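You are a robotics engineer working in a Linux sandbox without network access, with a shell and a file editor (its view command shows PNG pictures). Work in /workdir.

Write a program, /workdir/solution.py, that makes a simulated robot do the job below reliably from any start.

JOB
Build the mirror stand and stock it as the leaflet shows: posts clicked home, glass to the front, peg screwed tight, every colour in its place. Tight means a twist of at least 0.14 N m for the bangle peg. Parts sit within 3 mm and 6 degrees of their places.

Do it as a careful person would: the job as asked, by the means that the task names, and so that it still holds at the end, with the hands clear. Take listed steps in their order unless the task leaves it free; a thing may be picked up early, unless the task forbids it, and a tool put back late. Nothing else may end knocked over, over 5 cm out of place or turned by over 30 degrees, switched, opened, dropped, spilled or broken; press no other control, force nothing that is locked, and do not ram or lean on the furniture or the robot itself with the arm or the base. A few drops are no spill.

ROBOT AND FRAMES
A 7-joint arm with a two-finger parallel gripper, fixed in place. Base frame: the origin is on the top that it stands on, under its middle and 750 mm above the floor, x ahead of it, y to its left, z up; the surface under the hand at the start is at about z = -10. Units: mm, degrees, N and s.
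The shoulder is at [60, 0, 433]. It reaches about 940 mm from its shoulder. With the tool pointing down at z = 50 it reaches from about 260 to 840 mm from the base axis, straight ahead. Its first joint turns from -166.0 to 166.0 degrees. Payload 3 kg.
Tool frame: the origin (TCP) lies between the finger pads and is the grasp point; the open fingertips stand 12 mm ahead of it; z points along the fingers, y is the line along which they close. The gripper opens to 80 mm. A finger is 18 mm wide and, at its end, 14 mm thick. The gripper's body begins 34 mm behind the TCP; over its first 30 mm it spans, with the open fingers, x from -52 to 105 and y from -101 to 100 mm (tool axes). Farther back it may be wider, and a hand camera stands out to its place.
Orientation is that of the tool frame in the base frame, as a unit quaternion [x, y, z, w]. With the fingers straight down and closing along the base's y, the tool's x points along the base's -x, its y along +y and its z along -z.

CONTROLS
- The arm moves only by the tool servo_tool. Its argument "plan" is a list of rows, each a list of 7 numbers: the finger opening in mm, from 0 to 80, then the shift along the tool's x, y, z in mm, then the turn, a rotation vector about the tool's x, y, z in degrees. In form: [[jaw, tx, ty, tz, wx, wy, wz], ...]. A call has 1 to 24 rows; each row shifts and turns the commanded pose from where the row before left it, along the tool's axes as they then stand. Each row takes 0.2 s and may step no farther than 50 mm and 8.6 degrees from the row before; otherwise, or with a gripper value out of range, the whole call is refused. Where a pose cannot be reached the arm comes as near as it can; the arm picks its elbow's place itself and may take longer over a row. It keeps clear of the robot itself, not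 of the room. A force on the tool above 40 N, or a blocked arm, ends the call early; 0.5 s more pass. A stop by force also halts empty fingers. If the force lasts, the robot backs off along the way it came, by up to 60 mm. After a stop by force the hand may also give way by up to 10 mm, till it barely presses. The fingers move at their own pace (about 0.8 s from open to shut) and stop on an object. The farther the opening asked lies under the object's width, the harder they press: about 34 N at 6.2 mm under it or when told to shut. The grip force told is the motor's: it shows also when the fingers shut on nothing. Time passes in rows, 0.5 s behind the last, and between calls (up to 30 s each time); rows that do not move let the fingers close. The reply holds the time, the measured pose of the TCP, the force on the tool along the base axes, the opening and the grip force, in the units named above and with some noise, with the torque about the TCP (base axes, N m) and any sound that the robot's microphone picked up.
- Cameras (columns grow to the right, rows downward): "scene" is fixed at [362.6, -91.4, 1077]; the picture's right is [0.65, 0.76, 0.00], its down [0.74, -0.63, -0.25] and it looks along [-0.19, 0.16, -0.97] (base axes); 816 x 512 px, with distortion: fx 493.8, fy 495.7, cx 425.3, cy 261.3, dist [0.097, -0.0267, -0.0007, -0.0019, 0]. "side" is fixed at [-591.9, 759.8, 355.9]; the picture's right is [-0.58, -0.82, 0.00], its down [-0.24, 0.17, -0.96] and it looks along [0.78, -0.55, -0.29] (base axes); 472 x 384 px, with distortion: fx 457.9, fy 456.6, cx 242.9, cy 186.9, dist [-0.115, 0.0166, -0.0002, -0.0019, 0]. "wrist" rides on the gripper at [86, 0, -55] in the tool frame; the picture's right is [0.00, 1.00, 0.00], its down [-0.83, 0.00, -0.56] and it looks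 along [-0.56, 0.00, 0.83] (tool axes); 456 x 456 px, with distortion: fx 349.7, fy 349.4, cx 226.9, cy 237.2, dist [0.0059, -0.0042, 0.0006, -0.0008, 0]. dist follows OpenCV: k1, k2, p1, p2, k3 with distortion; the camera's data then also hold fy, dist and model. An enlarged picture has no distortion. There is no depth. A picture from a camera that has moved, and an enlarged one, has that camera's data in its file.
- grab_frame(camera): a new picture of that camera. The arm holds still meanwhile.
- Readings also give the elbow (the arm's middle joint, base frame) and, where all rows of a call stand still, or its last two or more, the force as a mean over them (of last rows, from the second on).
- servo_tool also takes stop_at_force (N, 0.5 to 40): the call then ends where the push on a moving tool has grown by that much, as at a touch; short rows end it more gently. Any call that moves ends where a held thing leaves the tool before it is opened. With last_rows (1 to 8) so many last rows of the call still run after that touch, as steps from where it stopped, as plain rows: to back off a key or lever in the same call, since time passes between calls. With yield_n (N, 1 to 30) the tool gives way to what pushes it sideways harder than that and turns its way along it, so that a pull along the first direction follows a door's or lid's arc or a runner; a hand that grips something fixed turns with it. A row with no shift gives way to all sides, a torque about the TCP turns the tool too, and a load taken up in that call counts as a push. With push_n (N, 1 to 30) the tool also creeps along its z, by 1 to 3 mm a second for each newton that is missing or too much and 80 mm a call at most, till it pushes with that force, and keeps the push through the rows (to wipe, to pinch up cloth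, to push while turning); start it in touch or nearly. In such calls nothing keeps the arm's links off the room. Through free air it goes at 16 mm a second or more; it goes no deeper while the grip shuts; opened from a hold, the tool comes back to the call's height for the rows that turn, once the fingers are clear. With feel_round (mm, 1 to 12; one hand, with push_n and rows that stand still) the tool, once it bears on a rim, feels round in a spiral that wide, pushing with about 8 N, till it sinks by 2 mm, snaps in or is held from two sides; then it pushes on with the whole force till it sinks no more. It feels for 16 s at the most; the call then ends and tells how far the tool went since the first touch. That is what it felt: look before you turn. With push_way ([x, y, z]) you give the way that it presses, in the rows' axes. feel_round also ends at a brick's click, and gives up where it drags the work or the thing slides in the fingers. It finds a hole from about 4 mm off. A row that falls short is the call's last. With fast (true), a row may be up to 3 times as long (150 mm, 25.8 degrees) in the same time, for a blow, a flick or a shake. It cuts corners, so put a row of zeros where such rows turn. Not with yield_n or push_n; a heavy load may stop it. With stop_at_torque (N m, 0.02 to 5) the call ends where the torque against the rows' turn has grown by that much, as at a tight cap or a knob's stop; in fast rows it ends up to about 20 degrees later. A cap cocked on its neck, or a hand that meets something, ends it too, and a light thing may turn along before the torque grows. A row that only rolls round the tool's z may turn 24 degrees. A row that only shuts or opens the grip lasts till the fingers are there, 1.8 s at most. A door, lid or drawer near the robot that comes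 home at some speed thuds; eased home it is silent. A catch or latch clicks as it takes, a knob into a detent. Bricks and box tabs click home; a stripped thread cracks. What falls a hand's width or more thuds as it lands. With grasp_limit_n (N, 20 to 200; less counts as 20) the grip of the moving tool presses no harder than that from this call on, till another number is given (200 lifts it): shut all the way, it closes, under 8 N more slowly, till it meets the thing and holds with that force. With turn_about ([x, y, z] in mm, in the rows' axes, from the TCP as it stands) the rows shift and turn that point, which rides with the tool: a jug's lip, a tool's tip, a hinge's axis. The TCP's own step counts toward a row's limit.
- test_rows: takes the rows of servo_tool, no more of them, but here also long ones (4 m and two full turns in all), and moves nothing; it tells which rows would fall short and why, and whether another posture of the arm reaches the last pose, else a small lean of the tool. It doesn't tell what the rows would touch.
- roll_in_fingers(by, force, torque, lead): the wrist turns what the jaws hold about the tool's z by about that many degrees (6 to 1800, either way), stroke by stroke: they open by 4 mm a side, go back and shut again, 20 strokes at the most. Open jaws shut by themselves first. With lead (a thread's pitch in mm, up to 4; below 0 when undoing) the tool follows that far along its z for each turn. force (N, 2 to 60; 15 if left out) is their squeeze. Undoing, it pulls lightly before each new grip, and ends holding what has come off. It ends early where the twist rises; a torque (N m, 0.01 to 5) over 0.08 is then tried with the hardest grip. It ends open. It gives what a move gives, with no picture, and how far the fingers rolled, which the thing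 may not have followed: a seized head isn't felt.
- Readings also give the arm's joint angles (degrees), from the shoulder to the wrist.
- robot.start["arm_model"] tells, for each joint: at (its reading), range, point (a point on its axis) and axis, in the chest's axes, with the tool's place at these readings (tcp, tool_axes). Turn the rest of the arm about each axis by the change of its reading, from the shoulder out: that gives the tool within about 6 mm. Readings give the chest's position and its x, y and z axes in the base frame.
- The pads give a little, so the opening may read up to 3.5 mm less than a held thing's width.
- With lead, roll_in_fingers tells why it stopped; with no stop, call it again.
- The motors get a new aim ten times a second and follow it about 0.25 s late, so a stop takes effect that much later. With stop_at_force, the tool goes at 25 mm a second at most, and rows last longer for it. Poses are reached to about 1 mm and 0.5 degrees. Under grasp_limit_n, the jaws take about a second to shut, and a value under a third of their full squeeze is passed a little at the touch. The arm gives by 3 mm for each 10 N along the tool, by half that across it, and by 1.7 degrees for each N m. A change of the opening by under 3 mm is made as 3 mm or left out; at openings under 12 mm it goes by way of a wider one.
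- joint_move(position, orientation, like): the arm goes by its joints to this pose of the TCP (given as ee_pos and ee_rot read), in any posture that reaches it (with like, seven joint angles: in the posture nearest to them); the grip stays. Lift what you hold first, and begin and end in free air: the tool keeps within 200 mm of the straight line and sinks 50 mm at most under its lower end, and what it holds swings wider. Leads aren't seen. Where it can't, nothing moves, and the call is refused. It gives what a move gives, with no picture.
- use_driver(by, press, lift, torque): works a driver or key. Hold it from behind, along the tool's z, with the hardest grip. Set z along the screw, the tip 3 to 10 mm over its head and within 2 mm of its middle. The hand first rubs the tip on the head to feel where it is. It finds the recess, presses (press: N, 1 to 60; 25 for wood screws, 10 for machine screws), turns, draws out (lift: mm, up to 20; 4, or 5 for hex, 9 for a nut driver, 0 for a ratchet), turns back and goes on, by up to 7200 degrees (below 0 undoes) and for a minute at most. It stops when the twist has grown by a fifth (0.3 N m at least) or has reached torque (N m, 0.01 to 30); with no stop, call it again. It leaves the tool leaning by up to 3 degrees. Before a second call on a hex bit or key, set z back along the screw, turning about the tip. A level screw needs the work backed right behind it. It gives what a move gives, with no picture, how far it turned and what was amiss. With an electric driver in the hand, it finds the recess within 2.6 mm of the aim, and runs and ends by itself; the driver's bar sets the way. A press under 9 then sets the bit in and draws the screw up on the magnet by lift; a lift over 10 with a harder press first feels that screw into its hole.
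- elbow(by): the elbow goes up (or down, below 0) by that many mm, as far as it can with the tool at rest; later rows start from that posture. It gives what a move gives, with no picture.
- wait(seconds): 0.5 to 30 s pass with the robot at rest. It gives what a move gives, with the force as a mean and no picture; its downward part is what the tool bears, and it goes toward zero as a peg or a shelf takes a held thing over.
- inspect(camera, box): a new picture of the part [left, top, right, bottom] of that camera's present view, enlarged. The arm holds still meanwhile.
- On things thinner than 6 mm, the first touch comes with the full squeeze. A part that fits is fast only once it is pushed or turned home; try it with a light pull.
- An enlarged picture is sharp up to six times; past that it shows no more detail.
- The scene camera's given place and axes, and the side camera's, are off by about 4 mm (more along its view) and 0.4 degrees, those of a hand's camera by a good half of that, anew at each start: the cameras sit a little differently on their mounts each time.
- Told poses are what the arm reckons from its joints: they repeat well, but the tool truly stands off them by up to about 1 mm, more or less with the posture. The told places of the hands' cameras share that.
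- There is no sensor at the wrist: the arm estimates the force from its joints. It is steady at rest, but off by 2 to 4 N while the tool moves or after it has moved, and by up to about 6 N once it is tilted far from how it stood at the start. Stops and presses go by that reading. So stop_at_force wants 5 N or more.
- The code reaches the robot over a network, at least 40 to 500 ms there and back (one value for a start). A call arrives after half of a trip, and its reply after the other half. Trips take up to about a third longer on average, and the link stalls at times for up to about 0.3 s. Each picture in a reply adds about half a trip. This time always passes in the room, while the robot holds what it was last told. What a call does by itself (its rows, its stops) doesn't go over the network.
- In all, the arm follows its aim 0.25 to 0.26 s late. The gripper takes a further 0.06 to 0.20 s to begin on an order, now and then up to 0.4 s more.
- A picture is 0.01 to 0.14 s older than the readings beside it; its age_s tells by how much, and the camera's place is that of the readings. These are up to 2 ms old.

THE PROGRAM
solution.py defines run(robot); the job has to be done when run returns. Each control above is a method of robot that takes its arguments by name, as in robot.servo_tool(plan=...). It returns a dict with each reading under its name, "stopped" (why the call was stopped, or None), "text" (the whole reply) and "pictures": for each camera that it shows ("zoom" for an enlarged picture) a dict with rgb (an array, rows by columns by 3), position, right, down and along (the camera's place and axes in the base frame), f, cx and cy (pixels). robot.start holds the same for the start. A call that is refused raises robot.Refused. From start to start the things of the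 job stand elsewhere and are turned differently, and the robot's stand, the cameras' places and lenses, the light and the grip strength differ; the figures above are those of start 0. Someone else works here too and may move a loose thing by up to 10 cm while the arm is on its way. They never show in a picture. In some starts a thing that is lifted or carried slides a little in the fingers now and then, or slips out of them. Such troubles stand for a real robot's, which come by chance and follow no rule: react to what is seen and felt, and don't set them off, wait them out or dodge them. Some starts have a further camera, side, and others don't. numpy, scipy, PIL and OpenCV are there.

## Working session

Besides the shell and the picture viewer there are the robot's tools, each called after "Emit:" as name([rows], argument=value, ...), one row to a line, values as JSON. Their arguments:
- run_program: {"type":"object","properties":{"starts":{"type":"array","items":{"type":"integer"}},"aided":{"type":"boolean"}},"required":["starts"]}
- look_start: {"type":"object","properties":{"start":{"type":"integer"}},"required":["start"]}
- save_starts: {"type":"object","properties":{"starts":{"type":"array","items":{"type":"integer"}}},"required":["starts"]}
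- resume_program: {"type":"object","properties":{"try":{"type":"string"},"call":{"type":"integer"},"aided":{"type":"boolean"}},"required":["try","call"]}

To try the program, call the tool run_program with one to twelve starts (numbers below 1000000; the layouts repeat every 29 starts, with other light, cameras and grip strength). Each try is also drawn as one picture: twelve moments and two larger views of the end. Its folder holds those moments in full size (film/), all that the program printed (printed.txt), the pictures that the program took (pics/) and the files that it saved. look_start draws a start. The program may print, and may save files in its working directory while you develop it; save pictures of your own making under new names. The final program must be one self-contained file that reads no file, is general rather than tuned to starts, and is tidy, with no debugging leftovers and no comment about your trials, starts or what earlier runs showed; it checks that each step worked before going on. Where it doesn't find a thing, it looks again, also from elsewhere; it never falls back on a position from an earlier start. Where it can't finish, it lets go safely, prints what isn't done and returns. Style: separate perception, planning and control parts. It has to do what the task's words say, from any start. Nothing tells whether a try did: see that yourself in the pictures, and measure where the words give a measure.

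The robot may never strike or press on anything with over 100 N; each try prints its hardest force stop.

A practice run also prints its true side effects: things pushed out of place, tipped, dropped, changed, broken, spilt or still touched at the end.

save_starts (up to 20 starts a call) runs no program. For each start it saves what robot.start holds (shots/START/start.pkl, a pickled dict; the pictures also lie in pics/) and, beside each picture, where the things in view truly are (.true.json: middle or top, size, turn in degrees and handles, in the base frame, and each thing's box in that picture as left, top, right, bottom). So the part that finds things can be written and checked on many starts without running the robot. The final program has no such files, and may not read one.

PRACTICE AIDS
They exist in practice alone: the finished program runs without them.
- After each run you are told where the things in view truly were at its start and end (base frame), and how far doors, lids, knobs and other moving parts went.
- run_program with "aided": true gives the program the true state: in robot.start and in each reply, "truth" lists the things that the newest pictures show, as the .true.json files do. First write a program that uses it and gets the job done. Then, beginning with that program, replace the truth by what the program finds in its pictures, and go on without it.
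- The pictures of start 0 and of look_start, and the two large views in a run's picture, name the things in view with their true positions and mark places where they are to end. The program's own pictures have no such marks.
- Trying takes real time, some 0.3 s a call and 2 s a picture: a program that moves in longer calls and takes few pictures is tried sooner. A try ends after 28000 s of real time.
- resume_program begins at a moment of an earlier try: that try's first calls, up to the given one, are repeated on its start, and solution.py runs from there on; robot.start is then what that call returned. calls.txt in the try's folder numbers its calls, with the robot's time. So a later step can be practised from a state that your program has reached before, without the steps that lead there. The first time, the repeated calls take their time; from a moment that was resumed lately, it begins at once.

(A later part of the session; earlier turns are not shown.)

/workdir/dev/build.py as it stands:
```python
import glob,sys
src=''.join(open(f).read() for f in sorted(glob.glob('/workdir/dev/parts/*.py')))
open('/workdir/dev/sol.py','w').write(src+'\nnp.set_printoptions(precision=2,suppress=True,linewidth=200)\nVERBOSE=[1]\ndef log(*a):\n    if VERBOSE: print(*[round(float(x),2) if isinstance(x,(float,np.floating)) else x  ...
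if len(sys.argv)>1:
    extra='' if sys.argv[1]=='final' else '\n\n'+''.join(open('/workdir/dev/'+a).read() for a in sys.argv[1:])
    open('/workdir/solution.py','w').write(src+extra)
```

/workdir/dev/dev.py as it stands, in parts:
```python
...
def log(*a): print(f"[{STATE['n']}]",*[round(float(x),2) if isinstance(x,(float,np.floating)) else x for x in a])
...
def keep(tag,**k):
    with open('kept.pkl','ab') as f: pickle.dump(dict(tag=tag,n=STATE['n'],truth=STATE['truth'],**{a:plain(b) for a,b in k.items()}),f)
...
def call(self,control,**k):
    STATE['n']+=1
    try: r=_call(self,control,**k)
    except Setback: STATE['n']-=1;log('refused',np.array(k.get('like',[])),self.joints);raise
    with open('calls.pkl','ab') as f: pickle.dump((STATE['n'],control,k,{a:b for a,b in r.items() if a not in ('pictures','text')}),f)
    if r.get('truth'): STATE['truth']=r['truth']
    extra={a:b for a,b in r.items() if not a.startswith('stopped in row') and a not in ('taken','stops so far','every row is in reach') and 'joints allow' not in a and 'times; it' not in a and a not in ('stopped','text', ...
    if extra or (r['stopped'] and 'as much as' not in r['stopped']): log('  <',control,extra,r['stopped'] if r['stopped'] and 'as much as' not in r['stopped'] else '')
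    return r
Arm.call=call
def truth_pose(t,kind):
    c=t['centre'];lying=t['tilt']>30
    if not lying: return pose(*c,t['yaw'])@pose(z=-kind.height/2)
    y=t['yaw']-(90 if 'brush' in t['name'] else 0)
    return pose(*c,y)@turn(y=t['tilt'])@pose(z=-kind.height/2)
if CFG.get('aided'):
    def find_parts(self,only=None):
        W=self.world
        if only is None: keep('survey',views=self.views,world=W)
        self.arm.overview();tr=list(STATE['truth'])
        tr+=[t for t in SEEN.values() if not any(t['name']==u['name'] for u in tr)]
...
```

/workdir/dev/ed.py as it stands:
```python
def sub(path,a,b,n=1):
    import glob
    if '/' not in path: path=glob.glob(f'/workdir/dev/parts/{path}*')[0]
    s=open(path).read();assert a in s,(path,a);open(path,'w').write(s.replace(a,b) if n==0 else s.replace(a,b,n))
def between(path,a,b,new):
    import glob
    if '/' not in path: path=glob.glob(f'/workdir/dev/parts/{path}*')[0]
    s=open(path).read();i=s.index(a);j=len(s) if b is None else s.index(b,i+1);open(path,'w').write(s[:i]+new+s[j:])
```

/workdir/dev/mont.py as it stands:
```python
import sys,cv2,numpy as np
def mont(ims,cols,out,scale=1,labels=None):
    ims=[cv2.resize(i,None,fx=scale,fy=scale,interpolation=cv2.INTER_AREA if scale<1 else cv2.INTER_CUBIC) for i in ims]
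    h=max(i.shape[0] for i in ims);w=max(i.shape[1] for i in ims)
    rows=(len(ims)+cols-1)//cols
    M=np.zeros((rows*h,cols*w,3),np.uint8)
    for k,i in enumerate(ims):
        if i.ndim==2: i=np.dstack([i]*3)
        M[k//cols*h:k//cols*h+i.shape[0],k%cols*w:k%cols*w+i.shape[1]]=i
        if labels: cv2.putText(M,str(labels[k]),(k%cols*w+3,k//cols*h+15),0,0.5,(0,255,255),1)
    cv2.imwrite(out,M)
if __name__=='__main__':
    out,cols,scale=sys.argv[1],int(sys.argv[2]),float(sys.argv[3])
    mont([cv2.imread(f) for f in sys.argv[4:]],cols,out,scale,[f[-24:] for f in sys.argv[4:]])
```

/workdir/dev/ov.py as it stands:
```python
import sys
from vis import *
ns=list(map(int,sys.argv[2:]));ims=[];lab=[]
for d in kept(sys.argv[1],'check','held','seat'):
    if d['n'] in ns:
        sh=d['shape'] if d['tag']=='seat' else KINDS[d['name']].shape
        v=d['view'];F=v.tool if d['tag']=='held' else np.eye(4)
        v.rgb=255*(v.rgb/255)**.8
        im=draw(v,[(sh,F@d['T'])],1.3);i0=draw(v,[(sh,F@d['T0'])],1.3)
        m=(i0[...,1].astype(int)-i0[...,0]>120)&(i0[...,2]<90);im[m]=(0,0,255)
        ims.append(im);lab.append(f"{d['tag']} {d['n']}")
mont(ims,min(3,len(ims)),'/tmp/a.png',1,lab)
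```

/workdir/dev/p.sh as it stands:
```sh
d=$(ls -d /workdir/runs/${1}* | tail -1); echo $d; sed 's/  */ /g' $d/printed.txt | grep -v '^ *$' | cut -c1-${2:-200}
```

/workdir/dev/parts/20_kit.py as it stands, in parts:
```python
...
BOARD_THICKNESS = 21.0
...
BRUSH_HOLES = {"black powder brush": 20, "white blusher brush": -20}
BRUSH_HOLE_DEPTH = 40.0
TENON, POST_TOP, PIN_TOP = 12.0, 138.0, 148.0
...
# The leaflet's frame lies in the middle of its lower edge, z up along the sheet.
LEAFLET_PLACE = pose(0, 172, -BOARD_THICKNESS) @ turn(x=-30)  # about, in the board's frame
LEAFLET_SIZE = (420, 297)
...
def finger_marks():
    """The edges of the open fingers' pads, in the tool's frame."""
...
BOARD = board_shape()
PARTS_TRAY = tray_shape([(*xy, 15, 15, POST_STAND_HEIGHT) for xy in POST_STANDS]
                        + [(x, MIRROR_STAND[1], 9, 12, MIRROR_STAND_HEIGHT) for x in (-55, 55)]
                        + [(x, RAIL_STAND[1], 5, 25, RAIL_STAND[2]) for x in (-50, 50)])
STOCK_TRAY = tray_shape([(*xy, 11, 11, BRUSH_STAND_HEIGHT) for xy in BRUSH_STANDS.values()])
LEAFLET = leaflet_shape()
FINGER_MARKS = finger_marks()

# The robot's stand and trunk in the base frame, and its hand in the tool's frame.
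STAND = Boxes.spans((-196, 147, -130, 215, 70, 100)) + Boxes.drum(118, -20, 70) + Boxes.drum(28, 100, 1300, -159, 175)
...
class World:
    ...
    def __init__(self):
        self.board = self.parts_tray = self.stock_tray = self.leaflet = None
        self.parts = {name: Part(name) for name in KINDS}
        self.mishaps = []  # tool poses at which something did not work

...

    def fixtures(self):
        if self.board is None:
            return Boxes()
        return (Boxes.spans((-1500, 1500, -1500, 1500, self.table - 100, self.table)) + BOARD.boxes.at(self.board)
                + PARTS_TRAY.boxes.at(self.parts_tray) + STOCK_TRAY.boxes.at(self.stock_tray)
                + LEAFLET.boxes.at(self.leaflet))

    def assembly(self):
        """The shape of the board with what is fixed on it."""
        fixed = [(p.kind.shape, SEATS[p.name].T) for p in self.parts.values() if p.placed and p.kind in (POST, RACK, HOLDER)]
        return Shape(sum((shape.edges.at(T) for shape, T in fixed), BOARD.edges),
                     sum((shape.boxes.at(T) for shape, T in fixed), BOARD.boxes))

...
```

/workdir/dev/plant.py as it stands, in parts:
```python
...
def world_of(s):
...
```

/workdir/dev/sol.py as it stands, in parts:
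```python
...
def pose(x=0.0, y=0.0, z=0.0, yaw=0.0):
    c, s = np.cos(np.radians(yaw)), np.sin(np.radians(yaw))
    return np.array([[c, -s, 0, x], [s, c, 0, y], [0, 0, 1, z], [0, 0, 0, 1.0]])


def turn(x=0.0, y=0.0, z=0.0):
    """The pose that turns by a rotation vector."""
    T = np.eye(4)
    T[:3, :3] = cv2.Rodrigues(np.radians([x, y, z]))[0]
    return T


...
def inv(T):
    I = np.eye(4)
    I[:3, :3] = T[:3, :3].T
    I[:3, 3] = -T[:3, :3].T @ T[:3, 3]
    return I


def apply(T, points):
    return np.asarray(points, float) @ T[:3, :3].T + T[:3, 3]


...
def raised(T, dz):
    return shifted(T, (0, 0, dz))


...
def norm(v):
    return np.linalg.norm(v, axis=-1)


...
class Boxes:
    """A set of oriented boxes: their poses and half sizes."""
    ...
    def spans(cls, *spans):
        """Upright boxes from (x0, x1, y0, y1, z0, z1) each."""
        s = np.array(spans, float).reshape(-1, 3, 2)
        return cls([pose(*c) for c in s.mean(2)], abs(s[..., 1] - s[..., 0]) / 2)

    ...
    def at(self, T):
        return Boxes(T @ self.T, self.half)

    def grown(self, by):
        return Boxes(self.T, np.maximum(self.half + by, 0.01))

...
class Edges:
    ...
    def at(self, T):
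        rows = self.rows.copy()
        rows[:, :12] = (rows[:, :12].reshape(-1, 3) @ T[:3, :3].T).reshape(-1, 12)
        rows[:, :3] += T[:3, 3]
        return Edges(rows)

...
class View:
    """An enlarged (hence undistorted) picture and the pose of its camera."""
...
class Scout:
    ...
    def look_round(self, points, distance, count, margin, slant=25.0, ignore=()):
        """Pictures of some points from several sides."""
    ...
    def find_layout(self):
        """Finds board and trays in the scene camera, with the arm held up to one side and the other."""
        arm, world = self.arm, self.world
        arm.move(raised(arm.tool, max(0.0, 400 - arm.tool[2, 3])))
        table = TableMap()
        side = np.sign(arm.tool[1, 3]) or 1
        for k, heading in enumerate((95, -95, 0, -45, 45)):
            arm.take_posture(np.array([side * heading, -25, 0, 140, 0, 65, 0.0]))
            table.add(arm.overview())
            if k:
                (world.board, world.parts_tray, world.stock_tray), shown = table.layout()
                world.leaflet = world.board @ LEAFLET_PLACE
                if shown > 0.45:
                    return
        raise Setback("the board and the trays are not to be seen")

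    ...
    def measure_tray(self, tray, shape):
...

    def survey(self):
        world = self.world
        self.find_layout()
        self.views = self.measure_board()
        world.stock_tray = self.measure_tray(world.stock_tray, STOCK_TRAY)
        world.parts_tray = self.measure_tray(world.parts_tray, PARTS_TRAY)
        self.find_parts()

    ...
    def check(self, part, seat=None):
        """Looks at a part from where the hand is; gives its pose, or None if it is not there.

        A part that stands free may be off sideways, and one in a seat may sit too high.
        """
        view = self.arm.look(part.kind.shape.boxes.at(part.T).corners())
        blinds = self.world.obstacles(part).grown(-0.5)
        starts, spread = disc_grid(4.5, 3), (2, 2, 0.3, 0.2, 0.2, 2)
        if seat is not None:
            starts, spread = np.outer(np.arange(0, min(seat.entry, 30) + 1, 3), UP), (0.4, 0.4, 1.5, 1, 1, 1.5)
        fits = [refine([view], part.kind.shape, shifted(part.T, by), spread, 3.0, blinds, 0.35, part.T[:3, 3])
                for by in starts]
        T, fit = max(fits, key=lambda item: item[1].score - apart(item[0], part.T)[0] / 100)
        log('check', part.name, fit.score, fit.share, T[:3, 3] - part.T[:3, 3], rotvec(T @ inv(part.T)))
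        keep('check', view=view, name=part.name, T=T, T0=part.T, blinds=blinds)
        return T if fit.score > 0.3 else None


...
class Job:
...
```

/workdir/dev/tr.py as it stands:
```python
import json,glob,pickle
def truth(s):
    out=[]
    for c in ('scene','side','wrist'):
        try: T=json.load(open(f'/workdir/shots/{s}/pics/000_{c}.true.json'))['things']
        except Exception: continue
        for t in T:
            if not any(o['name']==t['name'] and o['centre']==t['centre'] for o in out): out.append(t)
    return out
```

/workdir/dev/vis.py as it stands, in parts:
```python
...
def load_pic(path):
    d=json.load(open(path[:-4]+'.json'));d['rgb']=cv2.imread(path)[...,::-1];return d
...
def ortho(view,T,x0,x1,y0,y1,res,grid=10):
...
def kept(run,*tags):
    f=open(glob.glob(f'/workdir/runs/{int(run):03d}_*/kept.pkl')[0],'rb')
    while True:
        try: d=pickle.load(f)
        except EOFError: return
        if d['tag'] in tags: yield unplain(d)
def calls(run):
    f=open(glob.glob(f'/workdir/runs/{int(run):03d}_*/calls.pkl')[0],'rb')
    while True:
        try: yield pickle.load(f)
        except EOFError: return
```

Emit:
resume_program(try="024_start16", call=471, aided=true)

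```text
start 16: the program ran to its end; ended at 936 s after 103 calls; force stops 1, the hardest at 40 N; side effects: none; picture: runs/025_start16/film.png
truly, at the start (base frame, mm): mirror middle [344.0, 345.0, 65.0], turned -90.0 degrees; top rail middle [159.0, 343.0, 17.0], turned -90.0 degrees; bangle middle [400.0, -374.0, 11.0], turned -87.0 degrees; lipstick rack middle [218.0, -289.0, 17.0], turned -87.0 degrees; brush holder middle [247.0, -398.0, 25.0], turned -87.0 degrees; red lipstick middle [296.0, -353.0, 39.0], turned -98.0 degrees; pink lipstick middle [279.0, -318.0, 39.0], turned 174.0 degrees; orange lipstick middle [334.0, -358.0, 39.0], turned -87.0 degrees; purple lipstick middle [390.0, -447.0, 33.0], turned 113.0 degrees; teal nail polish middle [338.0, -238.0, 36.0], turned -87.0 degrees; yellow nail polish middle [292.0, -224.0, 36.0], turned -75.0 degrees; black powder brush middle [403.0, -234.0, 64.0], turned -87.0 degrees; white blusher brush middle [406.0, -289.0, 64.0], turned -87.0 degrees; grooved post middle [244.0, 404.0, 77.0], turned -90.0 degrees; grooved post middle [244.0, 344.0, 77.0], turned -90.0 degrees; bangle peg middle [245.0, 274.0, 29.0], turned 90.0 degrees
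truly, at the end (base frame, mm): mirror middle [374.0, 4.0, 81.0], turned -87.0 degrees; top rail middle [374.0, 5.0, 150.0], turned 93.0 degrees; bangle middle [302.0, -124.0, 27.0], turned -131.0 degrees; lipstick rack middle [282.0, 32.0, 21.0], turned 94.0 degrees; brush holder middle [289.0, 135.0, 29.0], turned 93.0 degrees; red lipstick middle [279.0, 81.0, 47.0], turned -86.0 degrees; pink lipstick middle [281.0, 49.0, 47.0], turned -87.0 degrees; orange lipstick middle [283.0, 15.0, 47.0], turned 4.0 degrees; purple lipstick middle [285.0, -17.0, 47.0], turned 3.0 degrees; teal nail polish middle [275.0, -63.0, 40.0], turned -11.0 degrees; yellow nail polish middle [323.0, -60.0, 40.0], turned -101.0 degrees; black powder brush middle [310.0, 137.0, 72.0], turned 124.0 degrees; white blusher brush middle [402.0, -254.0, 14.0], turned 99.0 degrees; grooved post middle [369.0, 92.0, 81.0], turned -87.0 degrees; grooved post middle [379.0, -83.0, 81.0], turned -87.0 degrees; bangle peg middle [302.0, -125.0, 45.0], turned -3.0 degrees
                                                                                                                                                                                                                                                                                                                                                                                                                                                                                                                                                                                                                                                                                                                                                                                                                                                                                                                                                                                                                                                                                                                                                                                                                                                                                                                                                                                            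                                                                                                                                                                                                                                                                                                                                                                                                                                                                                                                                                                                                                                                                                                                                                                                                                                                                                                                                                                                                                                                                                                                                                                   
open: ['white blusher brush'] 289 s
```

```bash
cd /workdir && sh dev/p.sh 025 190 | grep -v -E 'by joints' | head -70
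```

```text
/workdir/runs/025_start16
[471] MARK 133 s
[471] == black powder brush 0.07 1.73 lean 0.0 [ 0. 0. 114.] h 0.0 [-34.3 22.31 0. 150.34 0. 7.35 52.7 ] [ 113.66 34.05 -59.42 162.86 93.33 28.87 -158.32]
[475] check black powder brush 0.77 0.81 [ 1.06 1.33 -0.32] [-0.19 -0.11 0.19]
[478] at grasp False [-0.2 0.29 0.43] [-0.18 0.24 -0.23]
[479] grip 29.4 30 40.6 [-2.78 -0.46 1.34]
[495] board 0.73 [1.04 1.44 0. ] 0.31
[496] held 0.82 [-0.03 -0.19 1.23] [ 0.39 -0.01 -0. ]
[499] above [ 0.95 0.54 43.44] [ 0.29 -0.11 -0.23] [-3.1 -1.9 1.5]
[500] sink False [-0.16 -0.54 31.63] [-2.8 -1.2 1.8]
[501] sink False [-0.43 -0.04 2.61] [-2.3 -0.5 1.3]
[502] pressed [ 0.22 -0.05 -2.23] [-2.7 0.3 2.6] 
[505] board 0.71 [-0.1 0.32 0. ] -0.17
[506] check black powder brush 0.85 0.76 [ 0.33 0.11 -1.65] [ 0.03 0.19 -0.03]
[506] placed black powder brush True 1.74 0.19
[506] MARK 185 s
[506] == white blusher brush 0.91 1.15 lean 45.0 [ 1.5 1.5 82.12] h 0.0 [-41.97 45.85 1.67 106.22 0. 72.93 1.69] [ 48.3 23.66 3.21 158.78 -75.21 45.57 3.77]
[508] < servo_tool {} stopped in row 15: the force on the tool passed its limit at 40 N (the readings are from after the stop); the commanded pose is now the measured one
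[508] offset [-0.72 0.15 0.28] [ 1.21 -0.67 0.38]
Setback: the arm was stopped on its way
[508] MARK 190 s
[508] == white blusher brush 0.97 1.15 lean 45.0 [ 2.05 -0.55 82.12] h 0.0 [-55.38 40.09 4.31 119.95 36.72 57.85 20.13] [ 48.3 23.66 3.21 158.78 -75.21 45.57 3.77]
[513] check white blusher brush 0.78 0.69 [ 0.76 1.7 -0.07] [-0.13 0.07 -0.08]
[516] at grasp False [-0.06 -0.02 0.29] [ 0.31 0.07 -0.01]
[517] grip 14.1 13 41.1 [-3.28 -2.72 1.4 ]
[527] board 0.7 [-1.19 -0.94 0. ] -0.27
[528] held 0.71 [-2.24 0.02 -9.02] [ 0.04 -18.16 0.06]
Setback: the white blusher brush cannot be put there as it is held
[532] held 0.75 [ 0.03 0.03 -0.07] [ 0.02 -0.23 0.02]
[535] held 0.76 [-0.02 0. -0.09] [ 0. -0.15 0. ]
[538] above [-0.57 0.37 34.3 ] [ 0.15 0.26 -0.22] [-2.7 0. 2.4]
[539] sink False [ 0.13 0.29 25.8 ] [-2.3 0.3 3.3]
[540] sink False [-0.33 -0.65 3.92] [-2.3 -0.8 2. ]
[541] pressed [ 0.37 -1.04 -1.57] [-2.4 0.1 2.3] 
[543] MARK 248 s
[543] == white blusher brush 0.92 1.28 lean 45.0 [ 1.5 1.5 82.12] h 0.0 [ -41.91 45.78 1.82 106.38 0. 72.8 -177.95] [ 47.32 23.68 4.05 158.83 -75.26 45.88 -176.06]
[548] check white blusher brush 0.31 0.88 [ 3.49 -0.36 0.01] [-0.02 0.02 -0.02]
Setback: the white blusher brush has shifted
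[548] MARK 258 s
[548] == white blusher brush 0.92 1.28 lean 45.0 [ 1.5 1.5 82.12] h 0.0 [ -41.88 46.12 2.01 105.67 0. 73.18 -177.72] [ 47.32 23.68 4.05 158.83 -75.26 45.88 -176.06]
[552] check white blusher brush 0.33 0.89 [ 3.07 -0.76 -0.22] [ 0.04 0.03 -0.06]
Setback: the white blusher brush has shifted
[552] MARK 262 s
[552] == white blusher brush 0.92 1.28 lean 45.0 [ 1.5 1.5 82.12] h 0.0 [ -41.92 46.52 2.19 104.89 0. 73.6 -177.53] [ 47.32 23.68 4.05 158.83 -75.26 45.88 -176.06]
[556] check white blusher brush 0.34 0.85 [ 1.68 -0.91 -0.46] [-0.01 0.06 -0. ]
[559] at grasp False [-0.27 -0.52 -0.09] [-0.26 -0.23 0.05]
[560] grip 0.0 13 31.4 [-1.28 -0.39 2.56]
Setback: the fingers did not get hold of the white blusher brush
[562] MARK 273 s
[563] == white blusher brush 1.52 1.47 lean 90.0 [-3. 0. 31.] h 1.0 [-40.92 41.8 -2.48 143.3 -18.07 -5.34 -33.77] [ 51.83 41.4 -0. 145.22 0. -6.62 -47.8 ]
[568] check white blusher brush 0.32 1.0 [-1.89 -0.23 -0.09] [-0.02 0.11 1.24]
[571] at grasp False [-0.1 -0.24 0.29] [-0.23 0.12 0.21]
[572] grip 18.3 13 41.3 [-2.65 -0.87 1.79]
Setback: the fingers did not get hold of the white blusher brush
ENDED 
[574] MARK 289 s
open: ['white blusher brush'] 289 s
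```

```bash
cd /workdir/dev && sed -i "s/,1.3)/,S)/g; s/^ns=/S=float(__import__('os').environ.get('S',.9));ns=/; s/min(3,len/min(4,len/" ov.py && python3 ov.py 25 513 528 535 548 568 && python3 - <<'EOF'
from vis import *
for n,c,k,r in calls(25):
    if (n in (506,508,509) or 539<n<549) and 'joint angles' in r: print(n,c[:5],np.array(r['joint angles']).round(),np.round(r['ee_pos']),r['grip_width'],r['force'],[(t['centre'],t['tilt']) for t in r.get('truth',[]) if 'white' in t['name']])
EOF
```

```text
508 servo [ 68.  45. -66. 133.  49.  67. -78.] [471.   7. 171.] 40.4 [-2.8, 0.9, 1.2] [([406.0, -289.0, 64.0], 0)]
540 servo [-29.  54. -28. 107.  59.  93.   7.] [ 407. -284.   87.] 14.1 [-2.3, -0.8, 2.0] [([409.0, -274.0, 68.0], 19)]
541 servo [-30.  55. -27. 106.  60.  93.   7.] [ 408. -284.   81.] 14.1 [-2.4, 0.1, 2.3] [([409.0, -274.0, 63.0], 19)]
542 servo [-30.  55. -27. 107.  59.  93.   7.] [ 407. -283.   81.] 23.1 [-1.9, -0.3, 2.0] [([408.0, -277.0, 62.0], 23)]
543 servo [-34.  56. -29. 100.  56.  99.   9.] [ 396. -336.  108.] 23.1 [-3.2, -0.1, 1.9] [([401.0, -254.0, 14.0], 90)]
545 servo [ -36.   38.  -13.  102.   19.   95. -110.] [ 406. -309.  206.] 23.1 [-2.1, 0.1, 2.1] [([401.0, -254.0, 14.0], 90)]
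546 servo [ -40.   46.   -0.   97.    1.   82. -178.] [ 440. -318.  128.] 23.1 [-3.9, 1.1, 3.1] [([401.0, -254.0, 14.0], 90)]
547 servo [ -40.   46.   -0.   97.    1.   82. -178.] [ 440. -318.  128.] 31.1 [-4.0, 1.1, 3.2] [([401.0, -254.0, 14.0], 90)]
```

View /tmp/a.png

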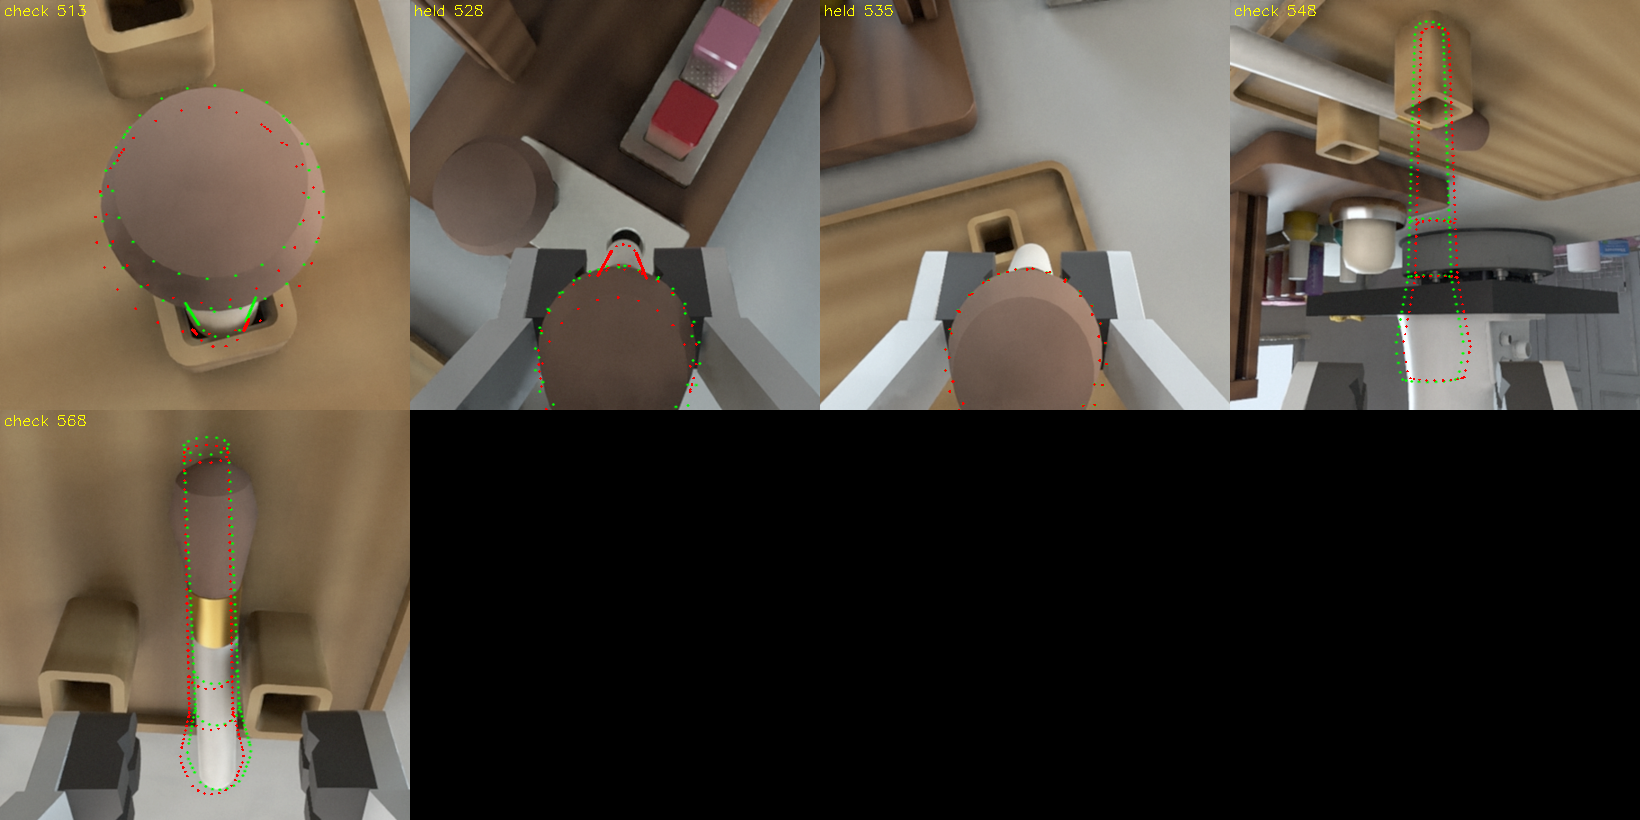

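```bash
cd /workdir/dev && cat lay.py | head -20; cat mont.py; python3 - <<'EOF'
from vis import *
from plant import world_of
ims=[];lab=[]
for s in (0,2,4,5,7,10,13,16,20,22,25,28):
    d=load_pic(f'../shots/{s}/pics/000_scene.png');K=np.array([[d['f'],0,d['cx']],[0,d.get('fy',d['f']),d['cy']],[0,0,1]])
    K2=K.copy();K2[1,1]=d['f'];d['rgb']=cv2.undistort(np.ascontiguousarray(d['rgb']),K,np.array(d.get('dist',[0]*5),float),None,K2)
    v=View(d);W=world_of(s)
    ims.append(ortho(v,raised(W.board,-21),-560,560,-200,560,2.8,0));lab.append(str(s))
mont(ims,4,'/tmp/a.png',1,lab)
EOF
```

```text
from vis import *
from tr import truth
def undist(p):
    K=np.array([[p['f'],0,p['cx']],[0,p['fy'],p['cy']],[0,0,1]]);K2=K.copy();K2[1,1]=p['f']
    return View({**p,'rgb':cv2.undistort(p['rgb'],K,np.array(p['dist']),None,K2)})
if __name__=='__main__':
  import os
  out={}
  for s in sorted(map(int,os.listdir('../shots'))):
    P=pickle.load(open(f'../shots/{s}/start.pkl','rb'))['pictures']
    m=TableMap();m.add(undist(P['scene']));poses,sh=m.layout();s0=sh
    if sh<.8: m.add(undist(P['side']));poses,sh=m.layout()
    mir=[t for t in truth(s) if t['name']=='mirror'][0]
    B=poses[0];out[s]=poses
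    print(s,round(s0,2),round(sh,2),apply(inv(poses[1]),mir['centre'])[:2].round(),round(wrap(mir['yaw']-yaw_of(poses[1]))),[((inv(B)@T)[:2,3].round().tolist(),round(yaw_of(inv(B)@T))) for T in poses[1:]],inv(B)[:2,3].round(),round(yaw_of(B)))
  pickle.dump(out,open('lay.pkl','wb'))
import sys,cv2,numpy as np
def mont(ims,cols,out,scale=1,labels=None):
    ims=[cv2.resize(i,None,fx=scale,fy=scale,interpolation=cv2.INTER_AREA if scale<1 else cv2.INTER_CUBIC) for i in ims]
    h=max(i.shape[0] for i in ims);w=max(i.shape[1] for i in ims)
    rows=(len(ims)+cols-1)//cols
    M=np.zeros((rows*h,cols*w,3),np.uint8)
    for k,i in enumerate(ims):
        if i.ndim==2: i=np.dstack([i]*3)
        M[k//cols*h:k//cols*h+i.shape[0],k%cols*w:k%cols*w+i.shape[1]]=i
        if labels: cv2.putText(M,str(labels[k]),(k%cols*w+3,k//cols*h+15),0,0.5,(0,255,255),1)
    cv2.imwrite(out,M)
if __name__=='__main__':
    out,cols,scale=sys.argv[1],int(sys.argv[2]),float(sys.argv[3])
    mont([cv2.imread(f) for f in sys.argv[4:]],cols,out,scale,[f[-24:] for f in sys.argv[4:]])
```

View /tmp/a.png

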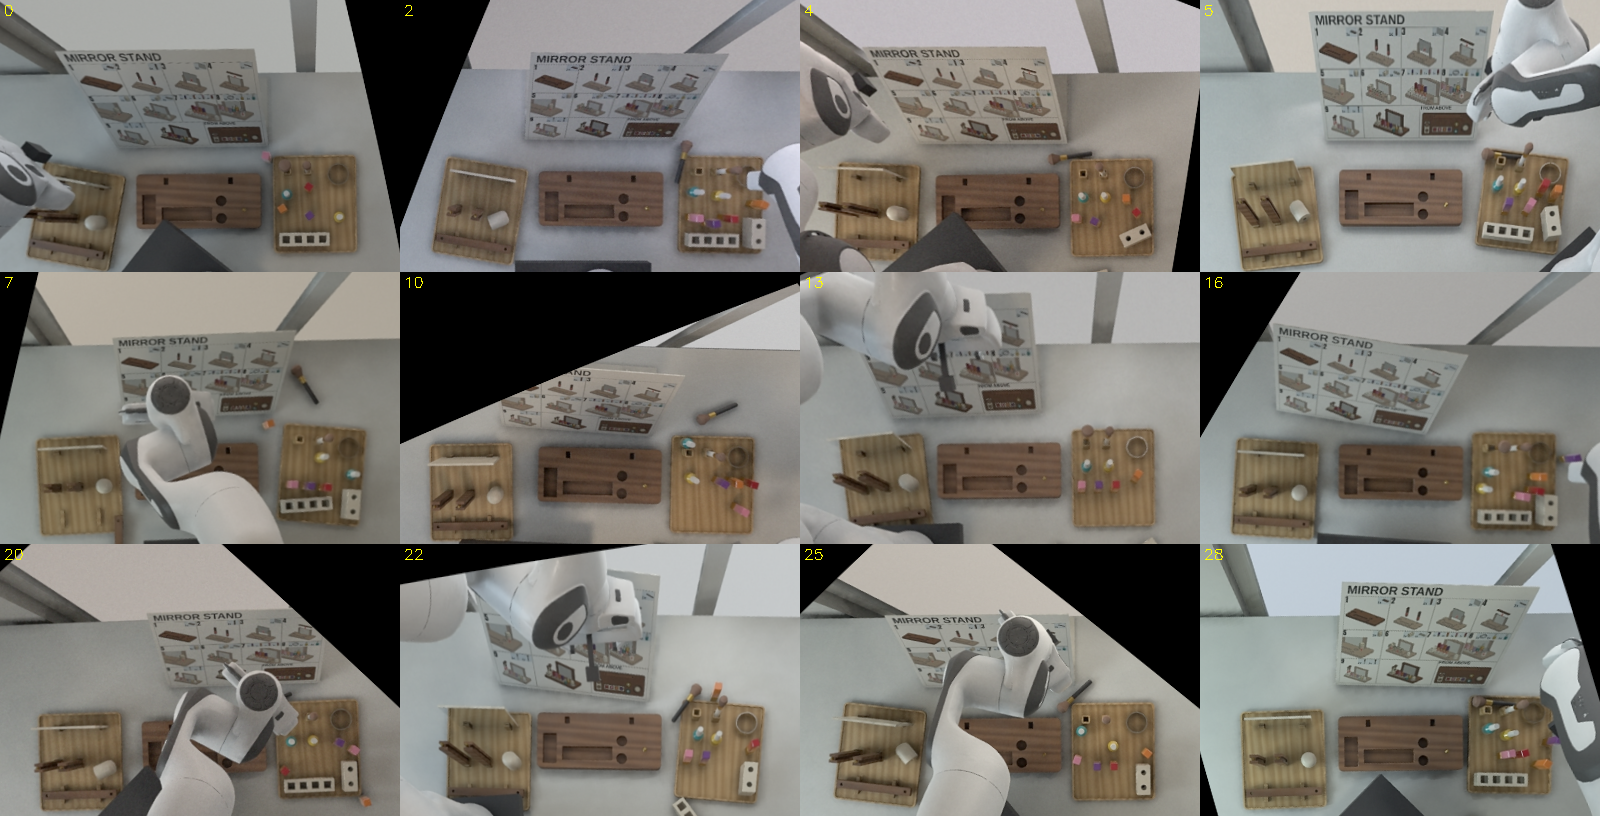

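```bash
cd /workdir/dev && python3 - <<'EOF'
from vis import *
d=next(kept(11,'survey'))
ims=[np.ascontiguousarray(v.rgb[...,::-1]).astype(np.uint8) for v in d['views']]
mont(ims,4,'/tmp/a.png',.8,list(range(12)))
EOF
```

```text
(no output)
```

View /tmp/a.png

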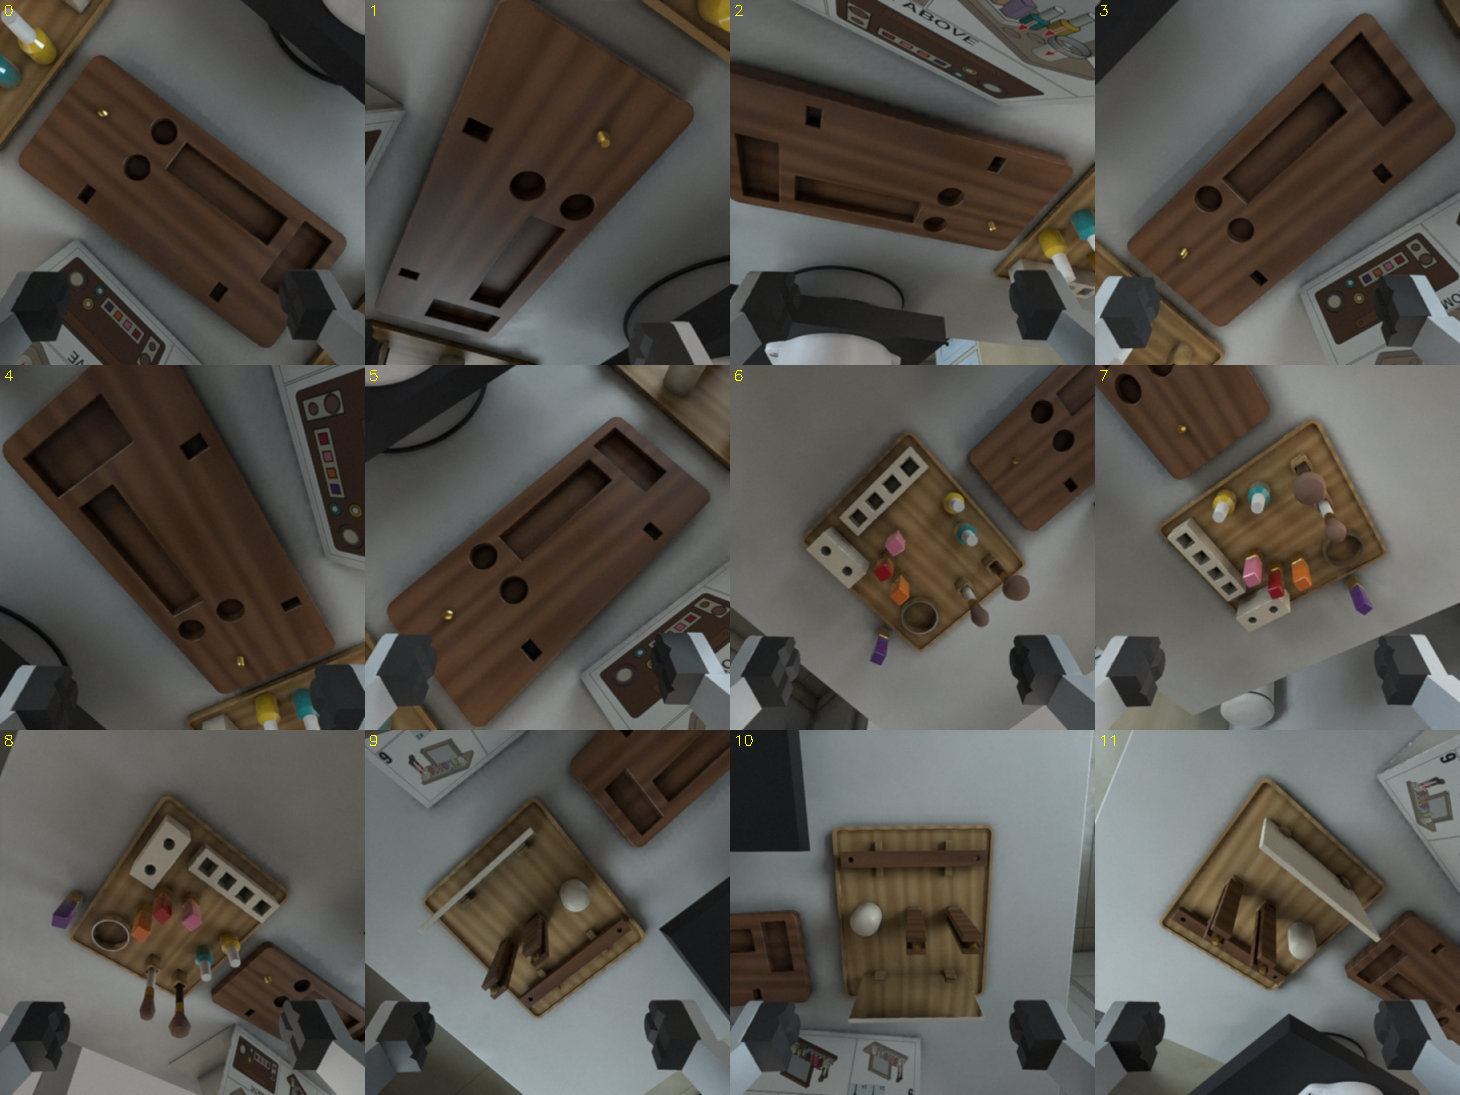

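```bash
cd /workdir/dev && python3 - <<'EOF'
from ed import *
sub('20','BRUSH_HOLE_DEPTH = 40.0','BRUSH_HOLE_DEPTH = 41.0')
sub('20','''LEAFLET_PLACE = pose(0, 172, -BOARD_THICKNESS) @ turn(x=-30)  # about, in the board's frame''','''LEAFLET_PLACE = pose(0, 160, -BOARD_THICKNESS) @ turn(x=-27)  # about, in the board's frame''')
between('20','    def fixtures','    def assembly','''    def fixtures(self):
        if self.board is None:
            return Boxes()
        if self.leaflet is None:
            leaflet = LEAFLET.boxes.grown((140, 35, 10)).at(self.board @ LEAFLET_PLACE)
        else:
            leaflet = LEAFLET.boxes.at(self.leaflet)
        return (ROOM.at(raised(self.room, self.table - self.room[2, 3])) + BOARD.boxes.at(self.board) + leaflet
                + PARTS_TRAY.boxes.at(self.parts_tray) + STOCK_TRAY.boxes.at(self.stock_tray))

''')
sub('20','''FINGER_MARKS = finger_marks()
''','''FINGER_MARKS = finger_marks()
ROOM = Boxes.spans((-1500, 1500, -1500, 500, -100, 0), (-1500, 1500, 370, 500, 0, 1500))  # table and wall behind the board
''')
sub('20','self.board = self.parts_tray','self.room = self.board = self.parts_tray')
sub('62','''                world.leaflet = world.board @ LEAFLET_PLACE
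''','''                world.room = world.board
''')
sub('62','''        world.leaflet = world.board @ LEAFLET_PLACE
''','''        world.room = world.board
''')
sub('62','''    def survey(self):''','''    def measure_leaflet(self):
        world = self.world
        points = apply(world.board @ LEAFLET_PLACE, [(x, -40, z) for x in (-200, 0, 200) for z in (40, 180)])
        views = self.look_round(points, 430, 2, 200, 45)
        keep('leaflet', views=views, world=world)
        self.views += views

    def survey(self):''')
sub('62','''        world.stock_tray = self.measure_tray(world.stock_tray''','''        self.measure_leaflet()
        world.stock_tray = self.measure_tray(world.stock_tray''')
sub('62','fit.score > 0.3 else','fit.score > 0.48 else')
sub('/workdir/dev/dev.py',"    if r.get('truth'): STATE['truth']=r['truth']\n","""    if r.get('truth'):
        STATE['truth']=r['truth'];f=STATE['job'].fitter;held=f.part.name.replace('first','grooved').replace('second','grooved') if f.part else None
        if 'ee_pos' in r:
          near=sorted([t for t in r['truth'] if t['name']==held],key=lambda t:norm(np.array(t['centre'])-r['ee_pos']))
          if near and norm(np.array(near[0]['centre'])-r['ee_pos'])<110:
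            c=apply(inv(self.told),near[0]['centre']);o=STATE.get('inhand')
            if o is None or o[0]!=held: STATE['inhand']=(held,c)
            elif norm(c-o[1])>2.6: log('TRUE SLIDE',held,c-o[1]);STATE['inhand']=(held,c)
          if not held: STATE['inhand']=None
          for t in r['truth']:
            if 'post' in t['name']: continue
            o=STATE.setdefault('where',{}).get(t['name']);STATE['where'][t['name']]=None if t['name']==held else t['centre']
            if o is not None and t['name']!=held and norm(np.array(o)-t['centre'])>4: log('TRUE MOVE',t['name'],o,t['centre'],t['tilt'],'tcp',r['ee_pos'])
          if held: STATE.setdefault('where',{})[held]=None
""")
EOF
cat > x3.py <<'EOF'
def run(robot):
    job=Job(robot);job.scout.survey()
EOF
echo '{"aided":1}' > cfg.json; python3 build.py x3.py dev.py; python3 -c "import sol"
```

```text
(no output)
```

```bash
cd /workdir && wc -l dev/parts/*.py dev/*.py && cat dev/cfg.json && cat dev/x3.py
```

```text
   257 dev/parts/10_geom.py
   360 dev/parts/20_kit.py
   296 dev/parts/30_view.py
    61 dev/parts/32_layout.py
   124 dev/parts/50_plan.py
   326 dev/parts/52_plan2.py
   138 dev/parts/60_control.py
   144 dev/parts/62_eyes.py
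   195 dev/parts/64_hand.py
    54 dev/parts/70_job.py
     6 dev/build.py
    16 dev/dbg.py
   103 dev/dev.py
     8 dev/ed.py
    58 dev/kin0.py
    16 dev/lay.py
    21 dev/m1.py
    45 dev/m2.py
    32 dev/m3.py
    23 dev/m4.py
    31 dev/meas.py
    14 dev/mont.py
    12 dev/ov.py
    34 dev/plant.py
    22 dev/shapefit.py
  1961 dev/sol.py
     8 dev/t1.py
    10 dev/t2.py
    13 dev/t3.py
    12 dev/t4.py
    18 dev/t5.py
    10 dev/t6.py
     6 dev/t7.py
     9 dev/tr.py
    54 dev/vis.py
    52 dev/x1.py
    13 dev/x2.py
     2 dev/x3.py
  4564 total
{"aided":1}
def run(robot):
    job=Job(robot);job.scout.survey()
```

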